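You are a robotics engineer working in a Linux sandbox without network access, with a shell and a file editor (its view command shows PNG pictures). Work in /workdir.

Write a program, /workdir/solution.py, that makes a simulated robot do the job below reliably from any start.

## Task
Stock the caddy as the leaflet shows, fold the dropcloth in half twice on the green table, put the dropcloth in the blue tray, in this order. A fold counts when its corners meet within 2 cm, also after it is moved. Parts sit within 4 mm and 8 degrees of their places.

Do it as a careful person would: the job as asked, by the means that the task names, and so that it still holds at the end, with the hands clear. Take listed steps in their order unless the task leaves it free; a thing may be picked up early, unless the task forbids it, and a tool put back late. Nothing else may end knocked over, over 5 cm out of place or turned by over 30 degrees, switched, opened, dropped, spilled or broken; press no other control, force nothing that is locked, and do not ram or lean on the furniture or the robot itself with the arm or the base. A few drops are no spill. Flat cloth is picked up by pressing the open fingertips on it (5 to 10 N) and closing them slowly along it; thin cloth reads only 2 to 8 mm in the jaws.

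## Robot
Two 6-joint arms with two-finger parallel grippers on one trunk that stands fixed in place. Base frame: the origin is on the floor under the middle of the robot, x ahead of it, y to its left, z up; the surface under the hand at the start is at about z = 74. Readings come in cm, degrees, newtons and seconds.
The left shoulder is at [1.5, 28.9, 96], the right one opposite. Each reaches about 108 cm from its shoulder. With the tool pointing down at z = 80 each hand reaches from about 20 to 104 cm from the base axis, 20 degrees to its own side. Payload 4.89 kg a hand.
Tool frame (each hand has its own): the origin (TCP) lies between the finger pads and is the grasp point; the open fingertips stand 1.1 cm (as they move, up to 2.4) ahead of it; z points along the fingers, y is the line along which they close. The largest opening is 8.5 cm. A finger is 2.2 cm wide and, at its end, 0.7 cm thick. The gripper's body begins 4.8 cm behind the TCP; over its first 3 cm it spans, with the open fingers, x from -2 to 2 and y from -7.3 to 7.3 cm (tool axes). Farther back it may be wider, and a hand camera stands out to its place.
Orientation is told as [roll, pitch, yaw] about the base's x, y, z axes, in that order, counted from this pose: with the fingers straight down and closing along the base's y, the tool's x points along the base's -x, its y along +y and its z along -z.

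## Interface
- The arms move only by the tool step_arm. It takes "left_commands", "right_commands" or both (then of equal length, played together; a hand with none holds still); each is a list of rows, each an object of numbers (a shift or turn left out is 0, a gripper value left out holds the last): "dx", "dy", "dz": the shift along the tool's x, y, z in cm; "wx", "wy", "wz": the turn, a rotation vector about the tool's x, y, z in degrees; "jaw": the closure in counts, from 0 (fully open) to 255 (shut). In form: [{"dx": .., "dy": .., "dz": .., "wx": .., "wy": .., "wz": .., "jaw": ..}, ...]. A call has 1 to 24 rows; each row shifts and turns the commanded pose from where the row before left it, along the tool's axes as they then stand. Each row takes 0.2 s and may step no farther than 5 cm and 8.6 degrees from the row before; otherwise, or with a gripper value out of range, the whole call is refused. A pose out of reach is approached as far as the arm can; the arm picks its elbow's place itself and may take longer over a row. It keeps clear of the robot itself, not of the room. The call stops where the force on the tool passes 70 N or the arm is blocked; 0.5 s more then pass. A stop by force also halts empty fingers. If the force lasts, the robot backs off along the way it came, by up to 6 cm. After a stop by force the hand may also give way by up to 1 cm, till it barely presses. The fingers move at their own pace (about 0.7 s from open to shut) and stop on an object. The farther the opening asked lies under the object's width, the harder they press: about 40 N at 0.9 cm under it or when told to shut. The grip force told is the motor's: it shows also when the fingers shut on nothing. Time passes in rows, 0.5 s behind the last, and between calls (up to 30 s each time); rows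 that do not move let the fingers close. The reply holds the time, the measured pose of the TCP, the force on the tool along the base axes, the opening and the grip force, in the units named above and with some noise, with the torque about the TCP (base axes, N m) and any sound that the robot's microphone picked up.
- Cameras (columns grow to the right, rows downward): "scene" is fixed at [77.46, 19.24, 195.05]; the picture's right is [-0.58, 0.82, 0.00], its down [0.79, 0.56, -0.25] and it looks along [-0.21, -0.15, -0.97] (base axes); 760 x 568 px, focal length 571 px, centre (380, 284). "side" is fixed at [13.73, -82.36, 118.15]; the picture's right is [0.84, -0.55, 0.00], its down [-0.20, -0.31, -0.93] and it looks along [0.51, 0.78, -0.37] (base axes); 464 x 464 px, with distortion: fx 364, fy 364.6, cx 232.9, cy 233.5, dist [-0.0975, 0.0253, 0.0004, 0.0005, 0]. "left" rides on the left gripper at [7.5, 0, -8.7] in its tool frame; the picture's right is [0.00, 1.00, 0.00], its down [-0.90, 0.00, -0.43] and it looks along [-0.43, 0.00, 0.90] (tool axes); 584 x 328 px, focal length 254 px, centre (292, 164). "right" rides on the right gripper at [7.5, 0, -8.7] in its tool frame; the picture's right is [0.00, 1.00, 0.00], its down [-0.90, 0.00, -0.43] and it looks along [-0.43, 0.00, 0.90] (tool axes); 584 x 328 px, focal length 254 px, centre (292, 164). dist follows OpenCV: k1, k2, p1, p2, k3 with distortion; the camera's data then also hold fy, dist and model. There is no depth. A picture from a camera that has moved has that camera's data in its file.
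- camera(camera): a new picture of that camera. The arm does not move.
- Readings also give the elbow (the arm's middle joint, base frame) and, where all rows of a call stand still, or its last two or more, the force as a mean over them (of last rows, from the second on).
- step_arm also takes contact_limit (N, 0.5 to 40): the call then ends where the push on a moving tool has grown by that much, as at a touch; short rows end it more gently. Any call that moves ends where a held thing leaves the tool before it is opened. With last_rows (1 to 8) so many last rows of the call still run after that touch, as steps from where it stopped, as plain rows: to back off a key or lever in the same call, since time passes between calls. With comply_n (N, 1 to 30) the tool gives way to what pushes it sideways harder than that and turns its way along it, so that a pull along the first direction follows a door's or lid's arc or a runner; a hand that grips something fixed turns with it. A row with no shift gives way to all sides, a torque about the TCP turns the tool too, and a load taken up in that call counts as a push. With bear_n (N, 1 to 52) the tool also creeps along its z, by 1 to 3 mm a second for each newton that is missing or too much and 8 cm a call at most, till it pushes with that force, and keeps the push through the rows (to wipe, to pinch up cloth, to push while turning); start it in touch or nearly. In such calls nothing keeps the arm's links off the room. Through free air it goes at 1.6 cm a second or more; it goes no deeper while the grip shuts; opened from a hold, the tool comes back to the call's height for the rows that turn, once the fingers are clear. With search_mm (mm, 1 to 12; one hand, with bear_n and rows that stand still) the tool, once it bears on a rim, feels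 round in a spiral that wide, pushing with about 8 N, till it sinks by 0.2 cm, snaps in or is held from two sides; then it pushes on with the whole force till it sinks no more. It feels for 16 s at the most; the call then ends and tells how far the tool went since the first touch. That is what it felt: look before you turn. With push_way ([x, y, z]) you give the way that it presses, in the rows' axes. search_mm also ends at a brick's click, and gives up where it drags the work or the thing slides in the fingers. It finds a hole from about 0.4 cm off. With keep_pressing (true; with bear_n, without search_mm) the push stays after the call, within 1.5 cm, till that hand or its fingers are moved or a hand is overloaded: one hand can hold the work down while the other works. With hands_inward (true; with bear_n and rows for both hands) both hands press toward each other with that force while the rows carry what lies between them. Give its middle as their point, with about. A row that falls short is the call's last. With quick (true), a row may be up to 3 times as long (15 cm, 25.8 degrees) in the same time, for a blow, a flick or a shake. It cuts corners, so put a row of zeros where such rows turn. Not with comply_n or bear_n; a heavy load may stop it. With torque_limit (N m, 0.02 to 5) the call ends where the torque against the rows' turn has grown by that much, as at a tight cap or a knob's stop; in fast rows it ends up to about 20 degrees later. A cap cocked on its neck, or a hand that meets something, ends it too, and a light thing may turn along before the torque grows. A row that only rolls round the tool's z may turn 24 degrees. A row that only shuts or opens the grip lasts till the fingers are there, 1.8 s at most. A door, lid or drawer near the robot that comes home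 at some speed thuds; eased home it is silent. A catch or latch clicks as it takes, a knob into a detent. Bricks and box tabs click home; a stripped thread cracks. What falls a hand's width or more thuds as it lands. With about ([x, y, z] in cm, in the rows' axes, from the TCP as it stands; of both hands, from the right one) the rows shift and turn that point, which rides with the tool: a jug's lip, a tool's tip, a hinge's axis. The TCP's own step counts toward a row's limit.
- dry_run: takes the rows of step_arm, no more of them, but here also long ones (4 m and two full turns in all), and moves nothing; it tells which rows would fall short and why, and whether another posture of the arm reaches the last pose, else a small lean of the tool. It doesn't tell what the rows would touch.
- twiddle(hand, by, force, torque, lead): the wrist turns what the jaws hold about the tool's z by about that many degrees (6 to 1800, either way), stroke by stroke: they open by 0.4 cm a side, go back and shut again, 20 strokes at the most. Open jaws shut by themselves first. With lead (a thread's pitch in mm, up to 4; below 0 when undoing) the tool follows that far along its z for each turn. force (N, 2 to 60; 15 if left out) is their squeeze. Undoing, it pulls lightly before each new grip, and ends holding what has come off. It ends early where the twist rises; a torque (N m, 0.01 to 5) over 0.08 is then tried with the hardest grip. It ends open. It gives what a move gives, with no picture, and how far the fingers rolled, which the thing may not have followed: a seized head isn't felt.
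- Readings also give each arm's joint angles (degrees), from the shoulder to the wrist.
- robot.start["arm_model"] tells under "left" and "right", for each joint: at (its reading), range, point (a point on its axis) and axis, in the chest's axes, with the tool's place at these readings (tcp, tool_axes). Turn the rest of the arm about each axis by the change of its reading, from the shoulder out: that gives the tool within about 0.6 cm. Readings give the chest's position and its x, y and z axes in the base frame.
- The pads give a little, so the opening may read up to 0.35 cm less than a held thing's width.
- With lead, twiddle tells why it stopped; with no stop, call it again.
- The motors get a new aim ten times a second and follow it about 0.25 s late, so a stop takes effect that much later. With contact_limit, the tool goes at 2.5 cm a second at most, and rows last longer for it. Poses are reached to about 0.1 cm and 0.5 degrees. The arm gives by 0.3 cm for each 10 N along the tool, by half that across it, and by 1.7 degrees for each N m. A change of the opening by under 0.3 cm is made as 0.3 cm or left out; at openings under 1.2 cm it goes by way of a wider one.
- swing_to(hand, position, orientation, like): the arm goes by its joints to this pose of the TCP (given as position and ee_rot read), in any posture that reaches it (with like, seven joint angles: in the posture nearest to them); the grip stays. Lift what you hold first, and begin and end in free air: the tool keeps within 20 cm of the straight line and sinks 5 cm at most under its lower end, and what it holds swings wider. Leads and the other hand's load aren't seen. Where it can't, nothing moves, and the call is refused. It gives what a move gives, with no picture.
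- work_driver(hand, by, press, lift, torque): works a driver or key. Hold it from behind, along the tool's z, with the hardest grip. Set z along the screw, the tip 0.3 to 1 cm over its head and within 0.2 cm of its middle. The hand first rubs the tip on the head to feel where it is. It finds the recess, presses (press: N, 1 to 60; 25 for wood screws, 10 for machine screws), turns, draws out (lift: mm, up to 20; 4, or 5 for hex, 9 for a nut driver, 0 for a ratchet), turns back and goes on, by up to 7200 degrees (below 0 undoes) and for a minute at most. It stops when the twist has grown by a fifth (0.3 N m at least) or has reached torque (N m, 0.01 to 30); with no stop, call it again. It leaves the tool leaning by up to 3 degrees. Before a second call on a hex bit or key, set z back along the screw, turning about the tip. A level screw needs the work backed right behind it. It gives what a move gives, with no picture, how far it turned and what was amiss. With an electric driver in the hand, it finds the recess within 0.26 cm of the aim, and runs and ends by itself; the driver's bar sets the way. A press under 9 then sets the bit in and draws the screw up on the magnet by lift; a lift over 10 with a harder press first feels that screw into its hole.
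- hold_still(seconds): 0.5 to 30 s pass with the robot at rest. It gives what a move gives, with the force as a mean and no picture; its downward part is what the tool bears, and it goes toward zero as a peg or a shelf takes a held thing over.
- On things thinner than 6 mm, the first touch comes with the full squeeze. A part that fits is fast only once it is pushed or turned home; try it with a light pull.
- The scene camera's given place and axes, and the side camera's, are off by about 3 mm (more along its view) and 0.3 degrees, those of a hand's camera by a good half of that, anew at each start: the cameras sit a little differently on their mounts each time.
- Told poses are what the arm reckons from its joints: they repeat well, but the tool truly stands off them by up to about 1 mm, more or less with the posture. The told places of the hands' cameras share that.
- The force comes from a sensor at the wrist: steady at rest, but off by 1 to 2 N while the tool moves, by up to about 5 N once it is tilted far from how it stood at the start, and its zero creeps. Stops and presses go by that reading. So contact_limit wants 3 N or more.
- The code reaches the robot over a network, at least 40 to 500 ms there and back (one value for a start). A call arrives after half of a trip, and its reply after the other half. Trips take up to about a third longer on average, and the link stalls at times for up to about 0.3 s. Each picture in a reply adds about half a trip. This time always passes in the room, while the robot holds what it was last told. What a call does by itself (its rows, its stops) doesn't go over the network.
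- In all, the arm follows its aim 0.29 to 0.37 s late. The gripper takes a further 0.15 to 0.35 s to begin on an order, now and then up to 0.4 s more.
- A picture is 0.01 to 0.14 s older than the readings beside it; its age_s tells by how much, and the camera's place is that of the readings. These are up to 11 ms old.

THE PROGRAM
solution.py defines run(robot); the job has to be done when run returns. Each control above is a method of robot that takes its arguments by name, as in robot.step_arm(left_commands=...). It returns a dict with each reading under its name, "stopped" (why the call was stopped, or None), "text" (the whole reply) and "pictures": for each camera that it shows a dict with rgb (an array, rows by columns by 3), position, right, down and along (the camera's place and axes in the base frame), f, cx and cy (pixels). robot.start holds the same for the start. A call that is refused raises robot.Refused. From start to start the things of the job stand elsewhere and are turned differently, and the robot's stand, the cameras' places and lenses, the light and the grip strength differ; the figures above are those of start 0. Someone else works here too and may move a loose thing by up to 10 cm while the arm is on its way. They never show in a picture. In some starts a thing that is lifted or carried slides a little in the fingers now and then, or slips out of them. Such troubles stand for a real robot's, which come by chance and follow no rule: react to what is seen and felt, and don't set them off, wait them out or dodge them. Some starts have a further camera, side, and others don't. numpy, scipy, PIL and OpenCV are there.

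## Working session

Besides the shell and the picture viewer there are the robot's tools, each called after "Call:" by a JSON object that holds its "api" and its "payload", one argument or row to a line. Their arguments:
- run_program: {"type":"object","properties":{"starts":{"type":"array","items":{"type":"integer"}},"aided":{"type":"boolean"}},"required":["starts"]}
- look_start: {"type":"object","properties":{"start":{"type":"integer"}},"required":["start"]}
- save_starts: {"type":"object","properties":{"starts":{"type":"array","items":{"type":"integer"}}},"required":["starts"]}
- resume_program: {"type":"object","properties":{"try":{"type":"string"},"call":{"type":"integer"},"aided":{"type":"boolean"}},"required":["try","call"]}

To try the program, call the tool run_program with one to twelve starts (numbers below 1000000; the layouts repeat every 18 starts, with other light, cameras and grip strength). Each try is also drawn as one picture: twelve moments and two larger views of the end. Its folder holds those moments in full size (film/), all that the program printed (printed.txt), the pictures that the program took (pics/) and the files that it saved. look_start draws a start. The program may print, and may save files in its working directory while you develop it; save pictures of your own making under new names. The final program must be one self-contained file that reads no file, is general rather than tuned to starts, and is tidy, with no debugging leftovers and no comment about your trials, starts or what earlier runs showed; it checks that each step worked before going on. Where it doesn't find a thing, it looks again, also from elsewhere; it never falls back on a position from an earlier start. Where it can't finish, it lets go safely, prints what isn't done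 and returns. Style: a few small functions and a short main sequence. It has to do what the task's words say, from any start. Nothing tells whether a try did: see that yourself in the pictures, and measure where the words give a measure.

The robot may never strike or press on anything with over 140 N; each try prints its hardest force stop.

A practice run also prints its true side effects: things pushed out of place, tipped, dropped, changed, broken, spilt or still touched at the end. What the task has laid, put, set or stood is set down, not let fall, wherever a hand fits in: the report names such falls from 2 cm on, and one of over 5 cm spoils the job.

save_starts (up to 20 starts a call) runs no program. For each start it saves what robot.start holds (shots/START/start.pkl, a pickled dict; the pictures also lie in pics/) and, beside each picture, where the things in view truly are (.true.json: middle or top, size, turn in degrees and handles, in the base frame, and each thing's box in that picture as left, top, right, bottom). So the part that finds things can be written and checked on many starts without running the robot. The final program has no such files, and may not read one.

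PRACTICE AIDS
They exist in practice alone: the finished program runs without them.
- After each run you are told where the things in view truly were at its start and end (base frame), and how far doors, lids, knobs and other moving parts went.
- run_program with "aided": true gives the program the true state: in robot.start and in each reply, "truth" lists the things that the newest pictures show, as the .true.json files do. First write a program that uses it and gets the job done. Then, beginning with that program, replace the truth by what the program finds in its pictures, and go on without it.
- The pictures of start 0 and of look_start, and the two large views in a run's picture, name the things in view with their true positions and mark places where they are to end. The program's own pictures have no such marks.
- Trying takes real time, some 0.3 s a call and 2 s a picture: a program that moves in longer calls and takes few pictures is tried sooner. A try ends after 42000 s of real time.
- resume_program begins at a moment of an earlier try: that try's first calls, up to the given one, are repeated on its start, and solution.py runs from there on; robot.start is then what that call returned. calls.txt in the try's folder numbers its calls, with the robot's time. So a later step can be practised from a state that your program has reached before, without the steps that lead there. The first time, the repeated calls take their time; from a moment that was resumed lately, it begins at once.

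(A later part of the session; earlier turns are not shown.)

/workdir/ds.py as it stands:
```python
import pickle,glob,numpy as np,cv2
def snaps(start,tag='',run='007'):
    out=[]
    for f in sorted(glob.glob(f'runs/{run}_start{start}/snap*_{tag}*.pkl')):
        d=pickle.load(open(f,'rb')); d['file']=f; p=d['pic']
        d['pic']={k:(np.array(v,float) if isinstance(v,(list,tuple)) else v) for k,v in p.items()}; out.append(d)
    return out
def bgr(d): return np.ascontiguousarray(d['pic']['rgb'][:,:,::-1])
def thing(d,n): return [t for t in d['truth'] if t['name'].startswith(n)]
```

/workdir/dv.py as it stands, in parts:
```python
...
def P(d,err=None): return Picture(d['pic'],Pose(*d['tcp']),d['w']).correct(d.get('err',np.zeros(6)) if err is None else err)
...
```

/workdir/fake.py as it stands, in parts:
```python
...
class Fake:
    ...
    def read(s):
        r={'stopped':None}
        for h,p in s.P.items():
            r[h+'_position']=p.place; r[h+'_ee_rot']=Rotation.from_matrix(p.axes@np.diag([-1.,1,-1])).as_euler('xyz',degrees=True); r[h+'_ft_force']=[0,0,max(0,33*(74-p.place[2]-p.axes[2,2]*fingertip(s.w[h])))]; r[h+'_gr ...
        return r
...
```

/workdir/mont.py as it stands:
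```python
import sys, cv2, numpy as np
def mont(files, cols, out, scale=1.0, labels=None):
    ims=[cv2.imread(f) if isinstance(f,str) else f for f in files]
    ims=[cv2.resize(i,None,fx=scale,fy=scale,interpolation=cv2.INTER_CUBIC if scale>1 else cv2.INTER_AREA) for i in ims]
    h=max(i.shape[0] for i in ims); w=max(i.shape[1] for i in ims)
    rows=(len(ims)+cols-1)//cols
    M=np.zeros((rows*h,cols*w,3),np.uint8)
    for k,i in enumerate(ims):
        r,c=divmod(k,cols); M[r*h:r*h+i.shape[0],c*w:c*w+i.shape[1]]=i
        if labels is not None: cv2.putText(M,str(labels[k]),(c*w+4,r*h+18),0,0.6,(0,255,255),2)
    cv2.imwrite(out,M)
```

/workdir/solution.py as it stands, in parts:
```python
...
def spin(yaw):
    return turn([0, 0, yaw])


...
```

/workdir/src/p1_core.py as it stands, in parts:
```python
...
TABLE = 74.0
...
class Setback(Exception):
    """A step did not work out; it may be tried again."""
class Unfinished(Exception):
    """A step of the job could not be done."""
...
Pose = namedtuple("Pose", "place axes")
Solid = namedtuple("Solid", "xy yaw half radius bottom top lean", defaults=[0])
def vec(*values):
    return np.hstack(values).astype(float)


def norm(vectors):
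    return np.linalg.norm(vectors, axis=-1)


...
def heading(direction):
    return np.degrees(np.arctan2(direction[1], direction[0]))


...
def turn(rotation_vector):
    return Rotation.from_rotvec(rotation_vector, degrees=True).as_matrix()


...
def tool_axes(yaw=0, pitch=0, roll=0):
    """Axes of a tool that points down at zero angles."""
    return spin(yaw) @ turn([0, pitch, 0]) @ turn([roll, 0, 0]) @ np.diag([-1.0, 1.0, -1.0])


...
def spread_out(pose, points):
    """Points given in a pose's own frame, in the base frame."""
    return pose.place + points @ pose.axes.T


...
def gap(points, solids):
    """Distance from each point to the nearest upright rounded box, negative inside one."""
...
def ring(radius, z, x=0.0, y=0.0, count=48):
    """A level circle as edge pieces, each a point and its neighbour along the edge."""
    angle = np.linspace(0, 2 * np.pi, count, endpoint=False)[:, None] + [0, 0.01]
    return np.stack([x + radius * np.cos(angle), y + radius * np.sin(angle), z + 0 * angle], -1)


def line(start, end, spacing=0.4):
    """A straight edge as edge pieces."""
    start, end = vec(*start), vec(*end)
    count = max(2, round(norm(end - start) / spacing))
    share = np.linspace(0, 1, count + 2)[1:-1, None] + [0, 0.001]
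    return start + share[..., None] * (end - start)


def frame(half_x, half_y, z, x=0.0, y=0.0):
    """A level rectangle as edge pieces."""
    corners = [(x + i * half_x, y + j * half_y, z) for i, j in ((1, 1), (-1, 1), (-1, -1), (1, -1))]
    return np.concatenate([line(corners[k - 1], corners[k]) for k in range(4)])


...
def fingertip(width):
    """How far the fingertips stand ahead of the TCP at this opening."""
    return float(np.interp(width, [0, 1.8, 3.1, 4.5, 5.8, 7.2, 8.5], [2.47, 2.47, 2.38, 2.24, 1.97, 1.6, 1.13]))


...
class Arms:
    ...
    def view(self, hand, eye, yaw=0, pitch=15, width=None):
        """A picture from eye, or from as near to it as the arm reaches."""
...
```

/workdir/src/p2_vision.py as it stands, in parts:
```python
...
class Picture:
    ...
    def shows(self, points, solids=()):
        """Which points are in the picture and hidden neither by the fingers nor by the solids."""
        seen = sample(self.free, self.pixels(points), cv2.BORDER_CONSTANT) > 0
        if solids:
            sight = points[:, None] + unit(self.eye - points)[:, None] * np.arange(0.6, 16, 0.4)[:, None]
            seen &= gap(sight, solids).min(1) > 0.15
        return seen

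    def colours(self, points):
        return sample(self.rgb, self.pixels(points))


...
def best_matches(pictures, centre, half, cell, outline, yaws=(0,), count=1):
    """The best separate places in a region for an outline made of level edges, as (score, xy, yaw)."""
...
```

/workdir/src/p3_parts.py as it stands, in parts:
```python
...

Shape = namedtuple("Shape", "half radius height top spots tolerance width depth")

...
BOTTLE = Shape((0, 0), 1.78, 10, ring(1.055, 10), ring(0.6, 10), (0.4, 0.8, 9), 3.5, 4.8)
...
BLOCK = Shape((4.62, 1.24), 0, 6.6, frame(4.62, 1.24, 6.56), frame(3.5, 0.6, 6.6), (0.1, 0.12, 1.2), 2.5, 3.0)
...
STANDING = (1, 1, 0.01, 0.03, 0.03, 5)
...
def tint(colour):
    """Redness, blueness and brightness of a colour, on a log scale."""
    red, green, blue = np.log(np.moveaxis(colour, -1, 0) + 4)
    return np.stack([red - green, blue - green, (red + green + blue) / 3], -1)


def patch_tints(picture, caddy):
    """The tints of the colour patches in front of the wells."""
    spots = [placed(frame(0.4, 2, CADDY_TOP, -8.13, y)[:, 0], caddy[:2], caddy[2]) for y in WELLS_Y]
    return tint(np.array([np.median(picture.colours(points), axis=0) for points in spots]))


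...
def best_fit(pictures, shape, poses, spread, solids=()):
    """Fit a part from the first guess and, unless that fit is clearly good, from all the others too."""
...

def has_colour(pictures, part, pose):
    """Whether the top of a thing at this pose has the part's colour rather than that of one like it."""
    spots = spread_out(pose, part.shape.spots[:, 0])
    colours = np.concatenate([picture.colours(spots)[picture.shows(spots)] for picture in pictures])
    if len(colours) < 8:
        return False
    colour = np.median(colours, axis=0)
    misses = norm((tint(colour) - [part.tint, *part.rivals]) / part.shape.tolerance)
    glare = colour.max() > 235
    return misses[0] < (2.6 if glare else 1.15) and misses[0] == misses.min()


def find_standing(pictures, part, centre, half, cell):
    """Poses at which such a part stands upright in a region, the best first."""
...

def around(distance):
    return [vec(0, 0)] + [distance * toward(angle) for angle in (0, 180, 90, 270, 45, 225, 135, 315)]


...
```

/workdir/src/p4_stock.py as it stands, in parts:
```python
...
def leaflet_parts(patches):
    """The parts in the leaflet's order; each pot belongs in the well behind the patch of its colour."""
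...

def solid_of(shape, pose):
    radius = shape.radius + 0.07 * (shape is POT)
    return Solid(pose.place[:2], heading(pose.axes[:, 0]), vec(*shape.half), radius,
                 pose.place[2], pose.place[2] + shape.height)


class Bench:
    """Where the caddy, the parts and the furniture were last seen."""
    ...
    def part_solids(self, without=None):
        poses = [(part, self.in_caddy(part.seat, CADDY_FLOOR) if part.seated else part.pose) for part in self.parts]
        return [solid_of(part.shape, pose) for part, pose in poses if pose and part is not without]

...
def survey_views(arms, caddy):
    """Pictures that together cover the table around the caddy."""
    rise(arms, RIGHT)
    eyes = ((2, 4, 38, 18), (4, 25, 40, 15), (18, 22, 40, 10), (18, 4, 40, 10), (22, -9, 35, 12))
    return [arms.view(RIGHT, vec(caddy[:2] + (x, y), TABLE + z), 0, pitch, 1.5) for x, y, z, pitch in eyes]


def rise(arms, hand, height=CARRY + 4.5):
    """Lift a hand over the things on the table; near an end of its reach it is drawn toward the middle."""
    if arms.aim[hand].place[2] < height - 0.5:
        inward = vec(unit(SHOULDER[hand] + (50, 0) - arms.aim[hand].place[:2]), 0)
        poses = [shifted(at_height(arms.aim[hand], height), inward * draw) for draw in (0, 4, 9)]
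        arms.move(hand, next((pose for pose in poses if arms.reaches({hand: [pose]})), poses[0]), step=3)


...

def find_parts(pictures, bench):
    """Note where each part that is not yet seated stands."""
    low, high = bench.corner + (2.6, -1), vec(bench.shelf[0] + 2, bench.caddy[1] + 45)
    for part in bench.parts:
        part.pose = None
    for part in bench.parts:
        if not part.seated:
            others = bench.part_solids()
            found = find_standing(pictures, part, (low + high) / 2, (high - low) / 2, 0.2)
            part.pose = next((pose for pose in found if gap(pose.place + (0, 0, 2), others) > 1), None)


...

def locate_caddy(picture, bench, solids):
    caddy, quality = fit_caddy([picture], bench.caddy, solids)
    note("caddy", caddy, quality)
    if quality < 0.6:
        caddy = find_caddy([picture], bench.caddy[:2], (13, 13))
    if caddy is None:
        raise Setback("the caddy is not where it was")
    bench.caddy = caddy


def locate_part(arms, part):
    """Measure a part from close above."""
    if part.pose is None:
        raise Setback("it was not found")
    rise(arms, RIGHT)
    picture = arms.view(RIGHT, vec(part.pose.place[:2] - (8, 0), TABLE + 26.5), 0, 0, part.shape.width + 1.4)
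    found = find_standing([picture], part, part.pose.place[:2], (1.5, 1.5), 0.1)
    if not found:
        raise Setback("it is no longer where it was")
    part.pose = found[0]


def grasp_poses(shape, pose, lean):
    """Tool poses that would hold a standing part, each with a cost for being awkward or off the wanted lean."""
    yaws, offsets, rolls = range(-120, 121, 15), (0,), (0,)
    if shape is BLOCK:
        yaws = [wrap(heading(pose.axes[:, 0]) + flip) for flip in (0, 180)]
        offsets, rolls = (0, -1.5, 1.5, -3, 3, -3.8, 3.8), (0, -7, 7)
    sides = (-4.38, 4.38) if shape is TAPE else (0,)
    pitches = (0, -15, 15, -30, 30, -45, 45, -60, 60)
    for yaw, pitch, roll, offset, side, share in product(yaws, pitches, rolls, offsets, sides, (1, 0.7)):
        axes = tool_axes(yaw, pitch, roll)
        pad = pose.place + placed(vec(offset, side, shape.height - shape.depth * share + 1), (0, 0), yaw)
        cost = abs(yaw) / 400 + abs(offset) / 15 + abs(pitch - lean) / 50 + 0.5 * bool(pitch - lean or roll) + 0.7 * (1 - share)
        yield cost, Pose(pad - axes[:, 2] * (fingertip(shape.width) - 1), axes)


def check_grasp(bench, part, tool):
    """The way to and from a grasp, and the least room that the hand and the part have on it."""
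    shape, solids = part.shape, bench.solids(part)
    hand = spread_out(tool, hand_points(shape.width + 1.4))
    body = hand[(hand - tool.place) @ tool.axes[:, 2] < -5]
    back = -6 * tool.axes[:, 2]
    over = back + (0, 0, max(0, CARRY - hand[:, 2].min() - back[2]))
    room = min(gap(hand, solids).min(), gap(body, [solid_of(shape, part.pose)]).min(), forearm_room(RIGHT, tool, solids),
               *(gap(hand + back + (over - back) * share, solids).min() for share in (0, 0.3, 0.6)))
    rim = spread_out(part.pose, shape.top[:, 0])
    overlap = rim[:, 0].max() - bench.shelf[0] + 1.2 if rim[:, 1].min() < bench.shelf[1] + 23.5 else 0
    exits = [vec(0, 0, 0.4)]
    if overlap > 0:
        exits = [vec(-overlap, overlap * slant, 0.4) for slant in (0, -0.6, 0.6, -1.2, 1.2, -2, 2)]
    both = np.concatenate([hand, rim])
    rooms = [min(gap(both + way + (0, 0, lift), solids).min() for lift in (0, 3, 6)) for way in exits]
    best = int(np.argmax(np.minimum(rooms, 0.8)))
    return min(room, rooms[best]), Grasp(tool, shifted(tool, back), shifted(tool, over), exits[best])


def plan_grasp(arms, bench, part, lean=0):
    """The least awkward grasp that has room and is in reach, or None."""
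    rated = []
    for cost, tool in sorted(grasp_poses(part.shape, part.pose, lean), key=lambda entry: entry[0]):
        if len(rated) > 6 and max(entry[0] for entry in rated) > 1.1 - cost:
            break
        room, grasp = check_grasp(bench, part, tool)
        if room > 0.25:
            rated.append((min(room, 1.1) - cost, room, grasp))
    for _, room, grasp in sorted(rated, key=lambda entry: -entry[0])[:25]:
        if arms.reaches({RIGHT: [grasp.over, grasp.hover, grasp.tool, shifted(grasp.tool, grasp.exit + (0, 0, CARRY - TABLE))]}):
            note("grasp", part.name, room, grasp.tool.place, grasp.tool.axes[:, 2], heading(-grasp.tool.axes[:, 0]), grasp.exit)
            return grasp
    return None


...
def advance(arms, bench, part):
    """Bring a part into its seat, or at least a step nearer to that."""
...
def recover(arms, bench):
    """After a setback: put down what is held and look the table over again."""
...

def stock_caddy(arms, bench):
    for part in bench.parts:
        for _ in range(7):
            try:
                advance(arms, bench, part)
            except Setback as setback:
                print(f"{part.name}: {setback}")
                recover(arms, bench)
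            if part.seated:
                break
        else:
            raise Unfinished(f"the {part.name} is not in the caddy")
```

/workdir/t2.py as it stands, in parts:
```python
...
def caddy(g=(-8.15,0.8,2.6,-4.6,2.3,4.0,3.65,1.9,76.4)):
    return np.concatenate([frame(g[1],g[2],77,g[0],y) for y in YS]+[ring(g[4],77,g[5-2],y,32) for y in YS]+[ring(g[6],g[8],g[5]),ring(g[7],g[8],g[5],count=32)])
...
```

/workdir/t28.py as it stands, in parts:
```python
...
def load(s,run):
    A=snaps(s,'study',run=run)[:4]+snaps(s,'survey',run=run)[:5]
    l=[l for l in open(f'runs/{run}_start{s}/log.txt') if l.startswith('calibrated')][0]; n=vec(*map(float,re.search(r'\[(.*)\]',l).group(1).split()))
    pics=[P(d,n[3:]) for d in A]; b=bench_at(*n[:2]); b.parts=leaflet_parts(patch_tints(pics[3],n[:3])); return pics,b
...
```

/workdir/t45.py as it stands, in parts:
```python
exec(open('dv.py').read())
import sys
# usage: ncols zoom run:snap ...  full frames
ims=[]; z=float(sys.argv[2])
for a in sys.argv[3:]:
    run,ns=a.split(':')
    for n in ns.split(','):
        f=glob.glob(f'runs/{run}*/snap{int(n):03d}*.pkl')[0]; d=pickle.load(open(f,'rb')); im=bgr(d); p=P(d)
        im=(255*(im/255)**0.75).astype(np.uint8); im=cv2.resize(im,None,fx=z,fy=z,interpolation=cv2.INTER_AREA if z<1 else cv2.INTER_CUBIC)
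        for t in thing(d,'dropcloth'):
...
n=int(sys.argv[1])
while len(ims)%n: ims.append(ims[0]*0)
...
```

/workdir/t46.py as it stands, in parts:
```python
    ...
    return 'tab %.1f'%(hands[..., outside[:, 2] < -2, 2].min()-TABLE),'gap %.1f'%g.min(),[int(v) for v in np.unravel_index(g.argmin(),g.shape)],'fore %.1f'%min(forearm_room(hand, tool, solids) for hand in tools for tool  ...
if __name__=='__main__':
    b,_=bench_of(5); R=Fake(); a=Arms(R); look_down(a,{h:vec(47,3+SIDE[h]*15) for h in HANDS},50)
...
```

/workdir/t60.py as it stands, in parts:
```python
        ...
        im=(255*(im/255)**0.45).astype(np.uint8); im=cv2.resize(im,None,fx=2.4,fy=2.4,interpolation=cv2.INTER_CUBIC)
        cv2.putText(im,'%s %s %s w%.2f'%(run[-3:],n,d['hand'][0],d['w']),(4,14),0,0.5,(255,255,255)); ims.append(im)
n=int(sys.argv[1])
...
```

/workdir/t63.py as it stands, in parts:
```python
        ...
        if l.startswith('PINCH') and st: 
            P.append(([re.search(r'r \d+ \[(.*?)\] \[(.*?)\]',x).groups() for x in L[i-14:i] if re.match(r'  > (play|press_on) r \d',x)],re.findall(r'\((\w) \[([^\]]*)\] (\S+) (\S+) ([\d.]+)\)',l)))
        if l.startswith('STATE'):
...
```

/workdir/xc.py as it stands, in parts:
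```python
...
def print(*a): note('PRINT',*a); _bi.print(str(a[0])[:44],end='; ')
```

View /workdir/v/a.png

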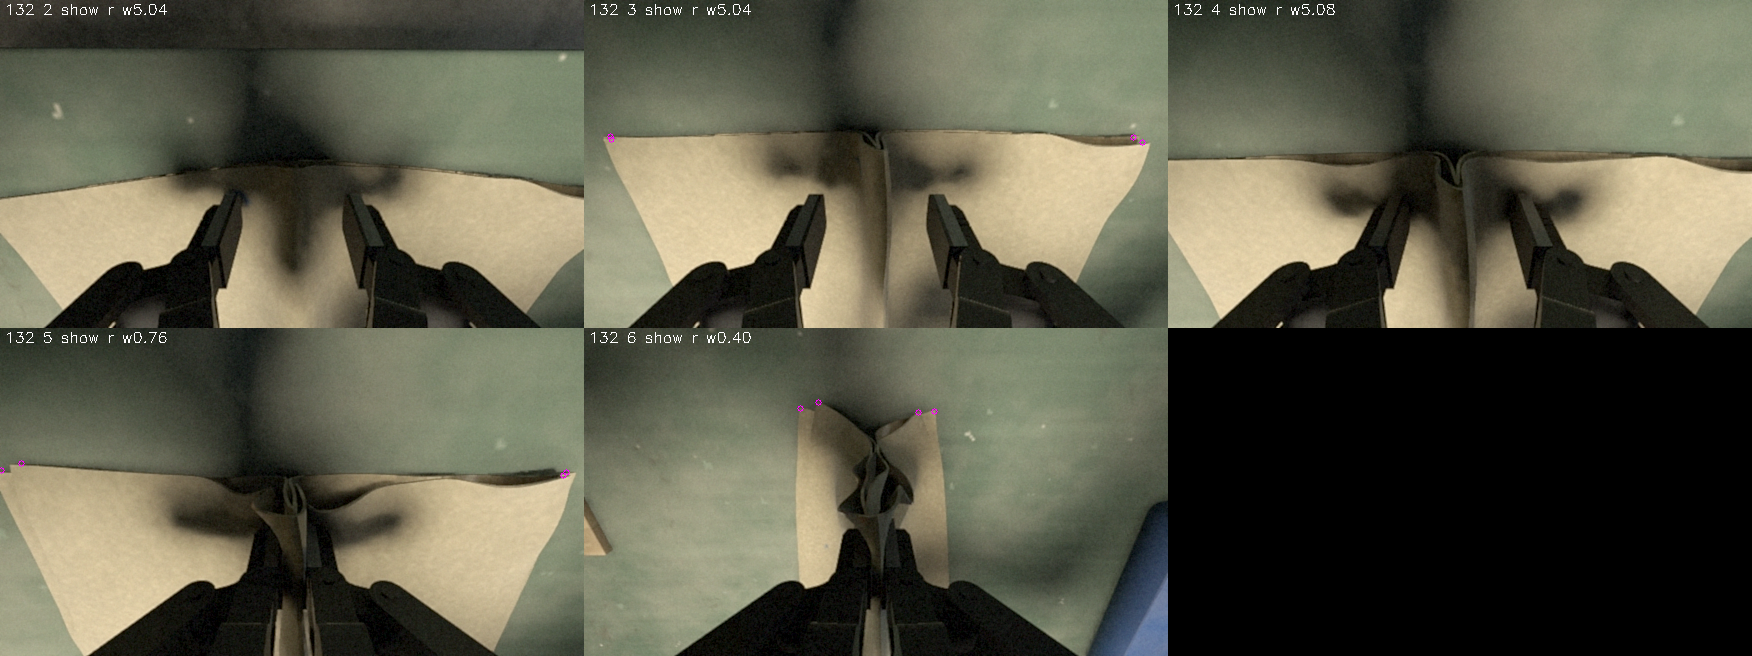

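```bash
cd /workdir; cat > t64.py <<'E'
exec(open('dv.py').read())
ims=[]
for run,ns,name in (('016_start69',(19,20,21,22),'wall filler'),('027_start140',(16,18,19,20),'painter tape'),('027_start130',(13,15,16,17),'mini roller'),('014_start53',(32,34,35,36),'')):
    for n in ns:
        f=glob.glob(f'runs/{run}/snap{n:03d}*.pkl')[0]; d=pickle.load(open(f,'rb')); im=bgr(d); p=P(d)
        im=(255*(im/255)**0.7).astype(np.uint8)
        for t in (thing(d,name) if name and d['truth'] else []):
            if n==ns[-2]: print(run,t)
        cv2.putText(im,'%s %s %s'%(run[-3:],n,d['tag']),(4,14),0,0.5,(255,255,255)); ims.append(cv2.resize(im,None,fx=.8,fy=.8,interpolation=cv2.INTER_AREA))
cv2.imwrite('v/a.png',np.vstack([np.hstack(ims[i:i+4]) for i in range(0,len(ims),4)]))
E
python3 t64.py
```

```text
016_start69 {'name': 'wall filler bottle', 'centre': [46.2, -30.7, 79.0], 'size': [3.6, 3.6, 10.0], 'yaw': 15.0, 'tilt': 0, 'foot_top_z': [74.0, 84.0]}
027_start140 {'name': 'painter tape roll', 'centre': [86.5, -31.2, 75.8], 'size': [10.0, 10.0, 3.6], 'yaw': 88.0, 'tilt': 0, 'foot_top_z': [74.0, 77.6]}
027_start130 {'name': 'mini roller sleeve', 'centre': [53.3, -18.8, 79.0], 'size': [3.5, 3.5, 10.0], 'yaw': 82.0, 'tilt': 0, 'foot_top_z': [74.0, 84.0]}
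027_start130 {'name': 'mini roller sleeve', 'centre': [70.0, -28.7, 75.7], 'size': [3.5, 3.5, 10.0], 'yaw': 118.0, 'tilt': 90, 'foot_top_z': [73.3, 78.2]}
```

View /workdir/v/a.png

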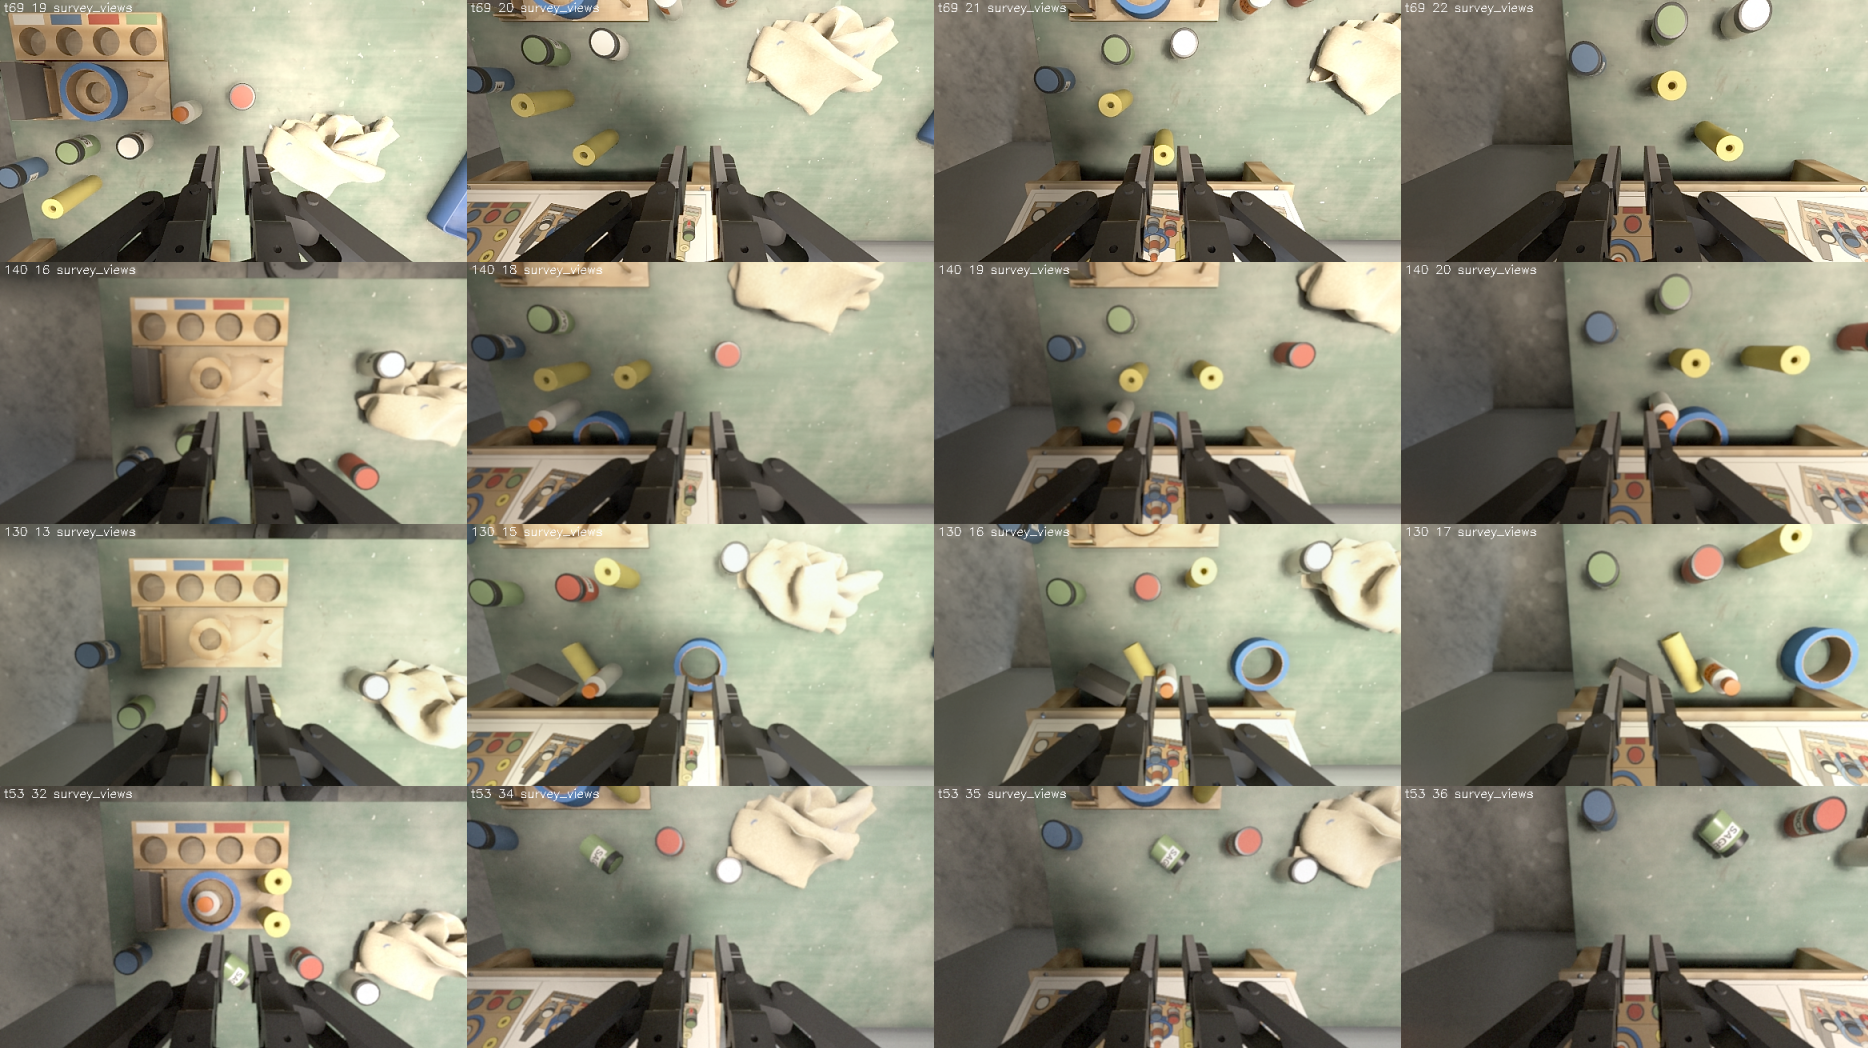

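```bash
cd /workdir; grep -c "PRINT sanding block: it was not found" runs/0{14,15,16,17,26,27}_*/log.txt | grep -v ":0"; cat > t65.py <<'E'
exec(open('dv.py').read())
def load(run,ns): return [pickle.load(open(glob.glob(f'runs/{run}/snap{n:03d}*.pkl')[0],'rb')) for n in ns]
def setup(run):
    l=[x for x in open(f'runs/{run}/log.txt') if x.startswith('bench')][0]; import re
    c,a,b=[vec(*map(float,m.split())) for m in re.findall(r'\[([^\]]*)\]',l)]
    err=load(run,[12])[0]['err']
    return Bench(c,c[:2]+a,c[:2]+b,leaflet_parts(patch_tints(P(load(run,[4])[0],err),c))),err
if __name__=='__main__':
    run='016_start69'; bench,err=setup(run); pics=[P(d,err) for d in load(run,range(18,23))]; part=bench.parts[2]
    low, high = bench.corner + (2.6, -1), vec(bench.shelf[0] + 2, bench.caddy[1] + 45)
    for k,(s,xy,yaw) in enumerate(best_matches(pics,(low+high)/2,(high-low)/2,0.2,BOTTLE.top+(0,0,TABLE),(0,),200)):
        if norm(xy-(46.2,-30.7))<1.5 or k in(0,69): print(k,s,xy)
    spots=spread_out(Pose(vec(46.2,-30.7,TABLE),np.eye(3)),BOTTLE.spots[:,0])
    for p in pics:
        if p.shows(spots).any(): c=np.median(p.colours(spots),0); print(c,tint(c),part.tint,norm((tint(c)-part.tint)/BOTTLE.tolerance))
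E
python3 t65.py
```

```text
runs/015_start60/log.txt:3
runs/015_start64/log.txt:7
0 0.5501196384429932 [ 46.27 -30.69]
69 0.1907603346456693 [ 51.47 -47.69]
[254.66 239.15 193.02] [ 0.06 -0.21  5.44] [ 0.71 -0.98  4.49] 1.8797360324286154
[164.39  75.27  30.14] [ 0.75 -0.84  4.34] [ 0.71 -0.98  4.49] 0.2151968910921972
```

```bash
cd /workdir; for s in 60 64; do grep "PRINT\|^grasp sanding\|found sanding\|seated? sanding\|^bench" runs/015_start$s/log.txt | head -24 | cut -c1-150; echo; done; python3 t45.py 4 0.8 015_start64:10,12,13,14 015_start60:10,12,13,14
```

```text
bench [ 53.94 -33.13  -0.01] [-13.4 -19.9] [35.92  3.  ]
found sanding block ()
PRINT sanding block: it was not found
found sanding block ((0.95 [ 42.2  -20.42]) (1.00 [ 42.49 -22.61]) (0.98 [41.98  0.09]))
PRINT sanding block: it was not found
found sanding block ((1.02 [ 42.5  -22.68]) (0.98 [ 41.92 -20.25]) (0.98 [41.96 -0.69]))
found sanding block ()
PRINT sanding block: it is no longer where it was
found sanding block ((1.05 [ 42.51 -22.76]) (0.90 [ 42.19 -19.7 ]) (0.96 [41.97 -0.6 ]))
found sanding block ()
PRINT sanding block: it is no longer where it was
found sanding block ((1.04 [ 42.45 -22.74]) (0.95 [ 42.22 -20.24]) (0.91 [ 41.95 -18.73]))
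found sanding block ()
PRINT sanding block: it is no longer where it was
found sanding block ((0.98 [ 41.97 -18.85]) (1.01 [ 42.52 -22.83]) (0.94 [ 42.23 -20.16]))
found sanding block ()
PRINT sanding block: it is no longer where it was
found sanding block ((0.95 [ 41.95 -19.09]) (0.98 [ 42.48 -22.78]) (0.89 [ 42.19 -20.52]))
PRINT sanding block: it was not found
found sanding block ((0.92 [ 41.93 -20.17]) (0.99 [ 42.54 -22.77]) (0.93 [ 41.93 -18.81]))
PRINT opening the cloth: there is no room to lay the cloth down

bench [ 53.96 -37.94  -0.01] [-13.4 -19.9] [35.92  3.  ]
found sanding block ()
PRINT sanding block: it was not found
found sanding block ()
PRINT sanding block: it was not found
found sanding block ()
PRINT sanding block: it was not found
found sanding block ()
PRINT sanding block: it was not found
found sanding block ()
PRINT sanding block: it was not found
found sanding block ()
PRINT sanding block: it was not found
found sanding block ()
PRINT sanding block: it was not found
found sanding block ()
PRINT opening the cloth: stopped in row 19 (right hand): the force on the tool passed its limit at 80 N (the readings are from after the stop); the co
```

View /workdir/v/a.png

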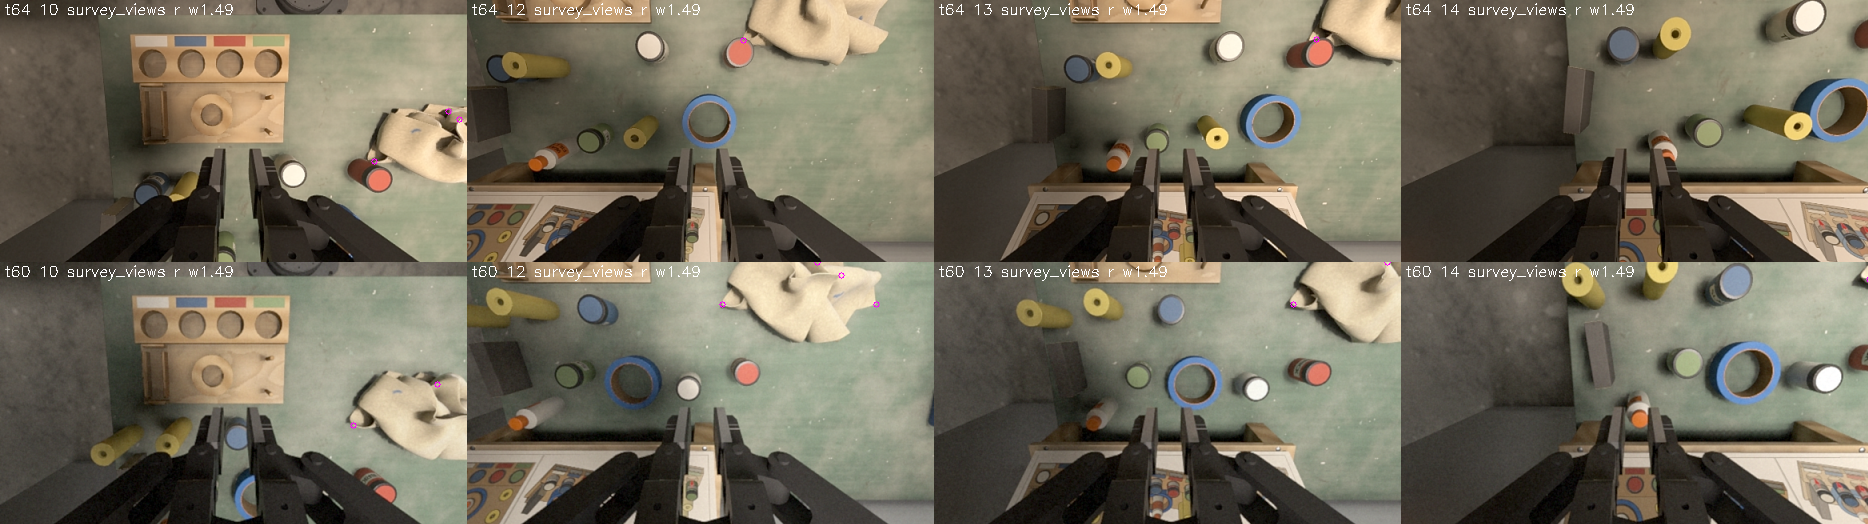

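```bash
cd /workdir; cat > t66.py <<'E'
__name__='x'; exec(open('t65.py').read())
for run in ('015_start60','015_start64'):
    bench,err=setup(run); ds_=load(run,range(10,15)); pics=[P(d,err) for d in ds_]; part=bench.parts[0]
    t=[t for d in ds_ for t in thing(d,'sanding')][0]; print(run,t['centre'],t['yaw'])
    low, high = bench.corner + (2.6, -1), vec(bench.shelf[0] + 2, bench.caddy[1] + 45); t0=time.time()
    for k,(s,xy,yaw) in enumerate(best_matches(pics,(low+high)/2,(high-low)/2,0.2,BLOCK.top+(0,0,TABLE),range(-90,90,4),300)):
        if norm(xy-t['centre'][:2])<1.5 or k in(0,69):
            pose=Pose(vec(xy,TABLE),spin(yaw)); print(k,round(s,2),xy,yaw,has_colour(pics,part,pose),best_fit(pics,BLOCK,[Pose(vec(xy+s_,TABLE),spin(yaw)) for s_ in around(.45)],STANDING)[1])
    print(time.time()-t0)
    spots=spread_out(Pose(vec(t['centre'][:2],TABLE),spin(t['yaw']+90*0)),BLOCK.spots[:,0])
    for p in pics:
        if p.shows(spots).any(): c=np.median(p.colours(spots),0); print(c,tint(c),part.tint,norm((tint(c)-part.tint)/BLOCK.tolerance))
    print([p.place for p in find_standing(pics,part,(low+high)/2,(high-low)/2,0.2)])
E
python3 t66.py; diff <(sed -n '/^def tint/,/^def around/p' runs/015_start60/solution.py) <(sed -n '/^def tint/,/^def around/p' src/p3_parts.py)
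```

```text
015_start60 [77.9, -47.1, 77.3] -83.0
0 0.66 [ 89.84 -40.33] -90 False 0.5317164063453674
26 0.47 [ 77.84 -47.13] 6 True 0.8646503686904907
69 0.31 [ 78.24 -49.73] 6 True 0.4222506284713745
9.027429819107056
[53.92 48.98 43.16] [ 0.09 -0.12  3.96] [ 0.1  -0.1   3.93] 0.1810469271535194
[38.79 33.45 29.76] [ 0.13 -0.1   3.63] [ 0.1  -0.1   3.93] 0.39972970667192137
[29.15 26.62 21.9 ] [ 0.08 -0.17  3.39] [ 0.1  -0.1   3.93] 0.7451996843458009
[83.52 76.93 68.87] [ 0.08 -0.1   4.38] [ 0.1  -0.1   3.93] 0.44801943213798834
[array([ 77.85, -47.27,  74.  ])]
015_start64 [78.7, -55.6, 77.3] -99.0
0 0.65 [ 78.66 -55.54] -10 True 0.8182179927825928
69 0.33 [ 89.86 -49.74] -86 False 0.35880038142204285
10.487385988235474
[67.   56.12 45.  ] [ 0.17 -0.2   4.08] [ 0.16 -0.18  3.8 ] 0.29799238502275593
[38.14 31.14 24.91] [ 0.18 -0.2   3.55] [ 0.16 -0.18  3.8 ] 0.3142552402111648
[32.16 25.91 20.47] [ 0.19 -0.2   3.39] [ 0.16 -0.18  3.8 ] 0.4736091360561053
[56.77 47.83 38.83] [ 0.16 -0.19  3.94] [ 0.16 -0.18  3.8 ] 0.12625257778438387
[array([ 78.69, -55.6 ,  74.  ]), array([ 78.69, -55.59,  74.  ]), array([ 78.58, -55.57,  74.  ]), array([ 44.66, -36.81,  74.  ]), array([ 44.64, -42.11,  74.  ])]
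69,70c69,72
<     misses = norm((tint(np.median(colours, axis=0)) - [part.tint, *part.rivals]) / part.shape.tolerance)
<     return misses[0] < 1 and misses[0] == misses.min()
---
>     colour = np.median(colours, axis=0)
>     misses = norm((tint(colour) - [part.tint, *part.rivals]) / part.shape.tolerance)
>     glare = colour.max() > 235
>     return misses[0] < (2.6 if glare else 1.15) and misses[0] == misses.min()
77c79
<     for score, xy, yaw in best_matches(pictures, centre, half, cell, shape.top + (0, 0, TABLE), yaws, 14):
---
>     for score, xy, yaw in best_matches(pictures, centre, half, cell, shape.top + (0, 0, TABLE), yaws, 70):
79c81
<         if score > 0.2 and has_colour(pictures, part, poses[0]):
---
>         if score > 0.2 and len(found) < 12 and has_colour(pictures, part, poses[0]):
```

```bash
cd /workdir; mkdir -p old_src_v8; cp src/*.py old_src_v8/; python3 - <<'E'
s=open('src/p3_parts.py').read()
a=s.index('def has_colour('); b=s.index('def around(')
s=s[:a]+'''def lies(pose):
    return pose.axes[2, 2] < 0.5


def middle_of(shape, pose):
    return pose.place + pose.axes[:, 2] * shape.height / 2


def resting(shape, xy, yaw, lying):
    """The pose of a part with its middle over a place on the table; lying, it has its top toward the yaw."""
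    axes = spin(yaw) @ turn([0, 90 * lying, 0])
    return Pose(vec(xy, TABLE + (shape.radius if lying else shape.height / 2)) - axes[:, 2] * shape.height / 2, axes)


def has_colour(pictures, part, pose):
    """Whether a thing at this pose has the part's colour rather than that of one like it; glare washes a colour out."""
    spots = spread_out(pose, (part.shape.flank if lies(pose) else part.shape.spots)[:, 0])
    views = [picture.colours(spots)[picture.shows(spots)] for picture in pictures]
    colours = [np.median(view, axis=0) for view in views if len(view) >= 8]
    if not colours:
        return False
    colour = np.median([colour for colour in colours if colour.max() <= 235] or colours, axis=0)
    misses = norm((tint(colour) - [part.tint, *part.rivals]) / part.shape.tolerance)
    return misses[0] < (2.6 if colour.max() > 235 else 1.15) and misses[0] == misses.min()


def find_resting(pictures, part, lying, centre, half, cell):
    """Poses at which such a part stands, or else lies on its side, in a region; the best come first."""
    shape, found = part.shape, []
    edges = frame(shape.height / 2, shape.radius, shape.radius) if lying else shape.top
    yaws = range(-90, 90, 4) if lying or shape is BLOCK else (0,)
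    for score, xy, yaw in best_matches(pictures, centre, half, cell, edges + (0, 0, TABLE), yaws, 100):
        for flip in (0, 180) if lying else (0,):
            poses = [resting(shape, xy + shift, yaw + flip, lying) for shift in around(0.45)]
            if score > 0.2 and len(found) < 16 and has_colour(pictures, part, poses[0]):
                pose, quality = best_fit(pictures, shape, poses, RESTING)
                found.append((score + quality, resting(shape, middle_of(shape, pose)[:2], heading(pose.axes[:, 1]) - 90, lying)))
    note("found", part.name, lying, [(round(score, 2), middle_of(shape, pose)[:2], heading(pose.axes[:, 1]) - 90) for score, pose in found[:3]])
    return [pose for score, pose in sorted(found, key=lambda entry: -entry[0]) if score > (0.85 if lying else 1)]


'''+s[b:]
s=s.replace('STANDING','RESTING')
a=s.index('Shape = namedtuple'); b=s.index('WELL_X,')
s=s[:a]+'''Shape = namedtuple("Shape", "half radius height top spots tolerance width depth flank", defaults=[None])

POT = Shape((0, 0), 2.17, 5.8, np.concatenate([ring(1.81, 5.84), ring(2.19, 5.78)]), ring(1.2, 5.8),
            (0.22, 0.22, 2.5), 4.48, 2.2, line((-2, -1, 0.55), (-2, 1, 0.55), 0.2))
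SLEEVE = Shape((0, 0), 1.745, 10, np.concatenate([ring(1.74, 10), ring(0.44, 9.83, count=12)]), ring(1.1, 10),
               (0.32, 0.4, 2.5), 3.5, 3.6, line((-1.7, 0, 1), (-1.7, 0, 9)))
BOTTLE = Shape((0, 0), 1.78, 10, ring(1.055, 10), ring(0.6, 10), (0.4, 0.8, 9), 3.5, 4.8,
               line((-1, 0, 8.8), (-1, 0, 9.7), 0.1))
TAPE = Shape((0, 0), 5.0, 3.6, np.concatenate([ring(5, 3.6, count=72), ring(3.8, 3.6)]), ring(4.45, 3.6),
             (0.25, 0.25, 2.5), 1.24, 1.7)
BLOCK = Shape((4.62, 1.24), 0, 6.6, frame(4.62, 1.24, 6.56), frame(3.5, 0.6, 6.6), (0.1, 0.12, 1.2), 2.5, 3.0)

'''+s[b:]
open('src/p3_parts.py','w').write(s)

s=open('src/p4_stock.py').read()
s=s.replace('STANDING','RESTING')
s=s.replace('''def solid_of(shape, pose):
''','''def solid_of(shape, pose):
    if lies(pose):
        return Solid(middle_of(shape, pose)[:2], heading(pose.axes[:, 2]), vec(shape.height / 2, shape.radius), 0,
                     TABLE, TABLE + 2 * shape.radius)
''')
a=s.index('def find_parts('); b=s.index('def locate_caddy(')
s=s[:a]+'''def missing_parts(bench):
    return [part for part in bench.parts if not (part.seated or part.pose)]


def find_parts(pictures, bench):
    """Note where each missing part stands, or where it lies if it is one that can roll over."""
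    low, high = bench.corner + (2.6, -1), vec(bench.shelf[0] + 4, bench.caddy[1] + 45)
    for lying in (False, True):
        for part in missing_parts(bench):
            if not (lying and part.shape.flank is None):
                others = bench.part_solids()
                found = find_resting(pictures, part, lying, (low + high) / 2, (high - low) / 2, 0.2)
                part.pose = next((pose for pose in found if gap(middle_of(part.shape, pose), others) > 1), None)


def survey(arms, bench):
    """Find all loose parts anew; for those that do not show, look closer, farther and under the shelf."""
    pictures = survey_views(arms, bench.caddy)
    locate_caddy(pictures[0], bench, bench.part_solids())
    for part in bench.parts:
        part.pose = None
    find_parts(pictures, bench)
    for x, y, z, pitch in ((14, -6, 22, -28), (14, 16, 22, -28), (14, 2, 30, 5), (12, 22, 30, 5), (-4, 20, 30, 5), (14, 38, 36, 5)):
        if missing_parts(bench):
            find_parts([arms.view(RIGHT, vec(bench.caddy[:2] + (x, y), TABLE + z), 0, pitch)], bench)


'''+s[b:]
a=s.index('def locate_part('); b=s.index('def grasp_poses(')
s=s[:a]+'''def locate_part(arms, part):
    """Measure a part from close above, or at a slant if it does not show from there."""
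    if part.pose is None:
        raise Setback("it was not found")
    rise(arms, RIGHT)
    xy = middle_of(part.shape, part.pose)[:2]
    for back, height, pitch in ((8, 26.5, 0), (23, 22, -28)):
        picture = arms.view(RIGHT, vec(xy - (back, 0), TABLE + height), 0, pitch, part.shape.width + 1.4)
        found = find_resting([picture], part, lies(part.pose), xy, (1.5, 1.5), 0.1)
        if found:
            part.pose = found[0]
            return
    raise Setback("it is no longer where it was")


def lying_grasp_poses(shape, pose):
    """Tool poses that would hold a lying part at a slant from its top end, so that it can be stood up; each has a cost."""
    for side, slant, share in product((1, -1), (45, 55, 35, 25), (0.55, 0.65, 0.4)):
        yaw = heading(side * pose.axes[:, 2])
        axes = tool_axes(yaw, side * slant)
        pad = pose.place + pose.axes[:, 2] * shape.height * share + (0, 0, 0.4)
        cost = abs(yaw) / 400 + abs(slant - 45) / 50 + abs(share - 0.55)
        yield cost, Pose(pad - axes[:, 2] * (fingertip(shape.width) - 1), axes)


'''+s[b:]
s=s.replace('''    rim = spread_out(part.pose, shape.top[:, 0])
''','''    rim = spread_out(part.pose, np.concatenate([shape.top[:, 0], shape.top[:, 0] * (1, 1, not lies(part.pose))]))
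''')
s=s.replace('''    rated = []
    for cost, tool in sorted(grasp_poses(part.shape, part.pose, lean), key=lambda entry: entry[0]):''','''    rated = []
    tools = lying_grasp_poses(part.shape, part.pose) if lies(part.pose) else grasp_poses(part.shape, part.pose, lean)
    for cost, tool in sorted(tools, key=lambda entry: entry[0]):''')
a=s.index('def stock_caddy(')
s=s[:a]+'''def stock_caddy(arms, bench):
    """Seat the parts in the leaflet's order; one that will not go in is tried again after the others."""
    for part in bench.parts * 2:
        for _ in range(6):
            try:
                if not part.seated:
                    advance(arms, bench, part)
            except Setback as setback:
                print(f"{part.name}: {setback}")
                recover(arms, bench)
    left_over = [part.name for part in bench.parts if not part.seated]
    if left_over:
        raise Unfinished(f"not in the caddy: {', '.join(left_over)}")
'''
open('src/p4_stock.py','w').write(s)
E
cat > t67.py <<'E'
__name__='x'; exec(open('t65.py').read())
def note(*a):
    if a[0]=='found': print('   ',*a[1:3],[(s,xy,round(y)) for s,xy,y in a[3]])
for run,ns,seated in (('014_start53',range(32,37),range(5)),('027_start130',range(13,18),()),('016_start69',range(18,23),(0,1))):
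    bench,err=setup(run); ds_=load(run,ns); pics=[P(d,err) for d in ds_]; t0=time.time()
    for k in seated: bench.parts[k].seated=True
    find_parts(pics,bench); print(run,time.time()-t0,[(p.name[:8],p.pose and (middle_of(p.shape,p.pose),bool(lies(p.pose)))) for p in bench.parts if not p.seated])
    print([(t['centre'],t['yaw'],t['tilt']) for d in ds_[3:4] for t in d['truth'] if t.get('tilt',0)>20])
E
python3 t67.py
```

```text
    sample pot False [(np.float64(0.58), array([ 63.39, -10.17]), 0), (np.float64(0.59), array([51.17, 10.35]), 0)]
    sample pot False [(np.float64(1.72), array([ 58.92, -16.2 ]), 4)]
    sample pot False [(np.float64(1.68), array([ 58.04, -46.98]), -4)]
    sample pot False [(np.float64(1.47), array([63.43, -6.31]), -2), (np.float64(0.9), array([ 47.94, -33.5 ]), -1), (np.float64(0.81), array([ 83.3, -29.7]), 0)]
    sample pot True [(np.float64(0.81), array([ 81.32, -15.32]), 86), (np.float64(1.08), array([ 60.91, -28.74]), 51), (np.float64(0.82), array([81.54, -9.55]), -90)]
014_start53 21.20912480354309 [('sample p', (array([ 60.91, -28.74,  76.17]), True)), ('sample p', (array([ 58.92, -16.2 ,  76.9 ]), False)), ('sample p', (array([ 58.04, -46.98,  76.9 ]), False)), ('sample p', (array([63.43, -6.31, 76.9 ]), False))]
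[([60.9, -28.8, 76.2], -39.0, 89)]
    sanding block False [(np.float64(1.49), array([ 72.82, -36.32]), 61), (np.float64(1.06), array([ 29.58, -31.84]), -91), (np.float64(1.04), array([ 29.61, -33.51]), -89)]
    tape roll False [(np.float64(1.78), array([69.43, -6.05]), 1)]
    filler bottle False [(np.float64(1.57), array([ 71.44, -24.04]), 0), (np.float64(0.75), array([60.65, 13.77]), 0), (np.float64(0.56), array([ 69.83, -27.01]), 0)]
    roller sleeve False [(np.float64(1.63), array([ 53.35, -18.77]), 1), (np.float64(0.88), array([ 35.69, -19.38]), -2), (np.float64(0.8), array([ 35.62, -29.7 ]), 0)]
    roller sleeve False [(np.float64(1.63), array([ 53.35, -18.77]), 1), (np.float64(0.88), array([ 35.69, -19.38]), -2), (np.float64(0.8), array([ 35.62, -29.7 ]), 0)]
    sample pot False [(np.float64(1.57), array([ 55.87, -41.23]), 0), (np.float64(0.55), array([68.84, -9.93]), 0), (np.float64(0.58), array([67.1, -7.6]), 0)]
    sample pot False [(np.float64(1.67), array([ 55.21, -27.09]), -2)]
    sample pot False [(np.float64(1.67), array([ 45.32, -47.22]), 3), (np.float64(0.63), array([ 45.23, -46.12]), 0), (np.float64(0.52), array([ 45.11, -40.94]), 0)]
    sample pot False [(np.float64(1.43), array([50.84, -0.53]), -3), (np.float64(0.75), array([ 35.03, -29.08]), -1), (np.float64(0.81), array([ 35.01, -24.76]), -1)]
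    roller sleeve True [(np.float64(1.31), array([ 42.84, -38.71]), 0), (np.float64(1.3), array([ 42.82, -38.72]), -180), (np.float64(1.22), array([ 70.09, -28.77]), 28)]
027_start130 57.54104948043823 [('sanding ', (array([ 72.82, -36.32,  77.3 ]), False)), ('tape rol', (array([69.43, -6.05, 75.8 ]), False)), ('filler b', (array([ 71.44, -24.04,  79.  ]), False)), ('roller s', (array([ 53.35, -18.77,  79.  ]), False)), ('roller s', (array([ 42.84, -38.71,  75.75]), True)), ('sample p', (array([ 55.87, -41.23,  76.9 ]), False)), ('sample p', (array([ 55.21, -27.09,  76.9 ]), False)), ('sample p', (array([ 45.32, -47.22,  76.9 ]), False)), ('sample p', (array([50.84, -0.53, 76.9 ]), False))]
[([70.0, -28.7, 75.7], 118.0, 90)]
    filler bottle False [(np.float64(1.41), array([ 46.15, -30.77]), -4), (np.float64(0.69), array([ 46.9 , -10.18]), 0), (np.float64(0.85), array([ 76.77, -24.2 ]), 0)]
    roller sleeve False [(np.float64(1.85), array([ 69.55, -44.4 ]), 3), (np.float64(1.79), array([ 61.62, -52.3 ]), 1), (np.float64(0.93), array([ 35.54, -44.52]), 0)]
    roller sleeve False [(np.float64(1.85), array([ 69.55, -44.4 ]), 3), (np.float64(1.79), array([ 61.62, -52.3 ]), 1), (np.float64(0.93), array([ 35.54, -44.52]), 0)]
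    sample pot False [(np.float64(1.78), array([ 53.42, -52.05]), -2), (np.float64(0.71), array([ 71.5 , -47.07]), 1)]
    sample pot False [(np.float64(1.67), array([ 43.64, -21.24]), 0)]
    sample pot False [(np.float64(1.69), array([ 58.11, -63.56]), -1)]
    sample pot False [(np.float64(1.75), array([ 52.38, -41.18]), -2), (np.float64(0.86), array([ 78.52, -43.61]), 0), (np.float64(0.9), array([ 34.84, -44.71]), 0)]
016_start69 27.542888402938843 [('filler b', (array([ 46.15, -30.77,  79.  ]), False)), ('roller s', (array([ 69.55, -44.4 ,  79.  ]), False)), ('roller s', (array([ 61.62, -52.3 ,  79.  ]), False)), ('sample p', (array([ 53.42, -52.05,  76.9 ]), False)), ('sample p', (array([ 43.64, -21.24,  76.9 ]), False)), ('sample p', (array([ 58.11, -63.56,  76.9 ]), False)), ('sample p', (array([ 52.38, -41.18,  76.9 ]), False))]
[]
```

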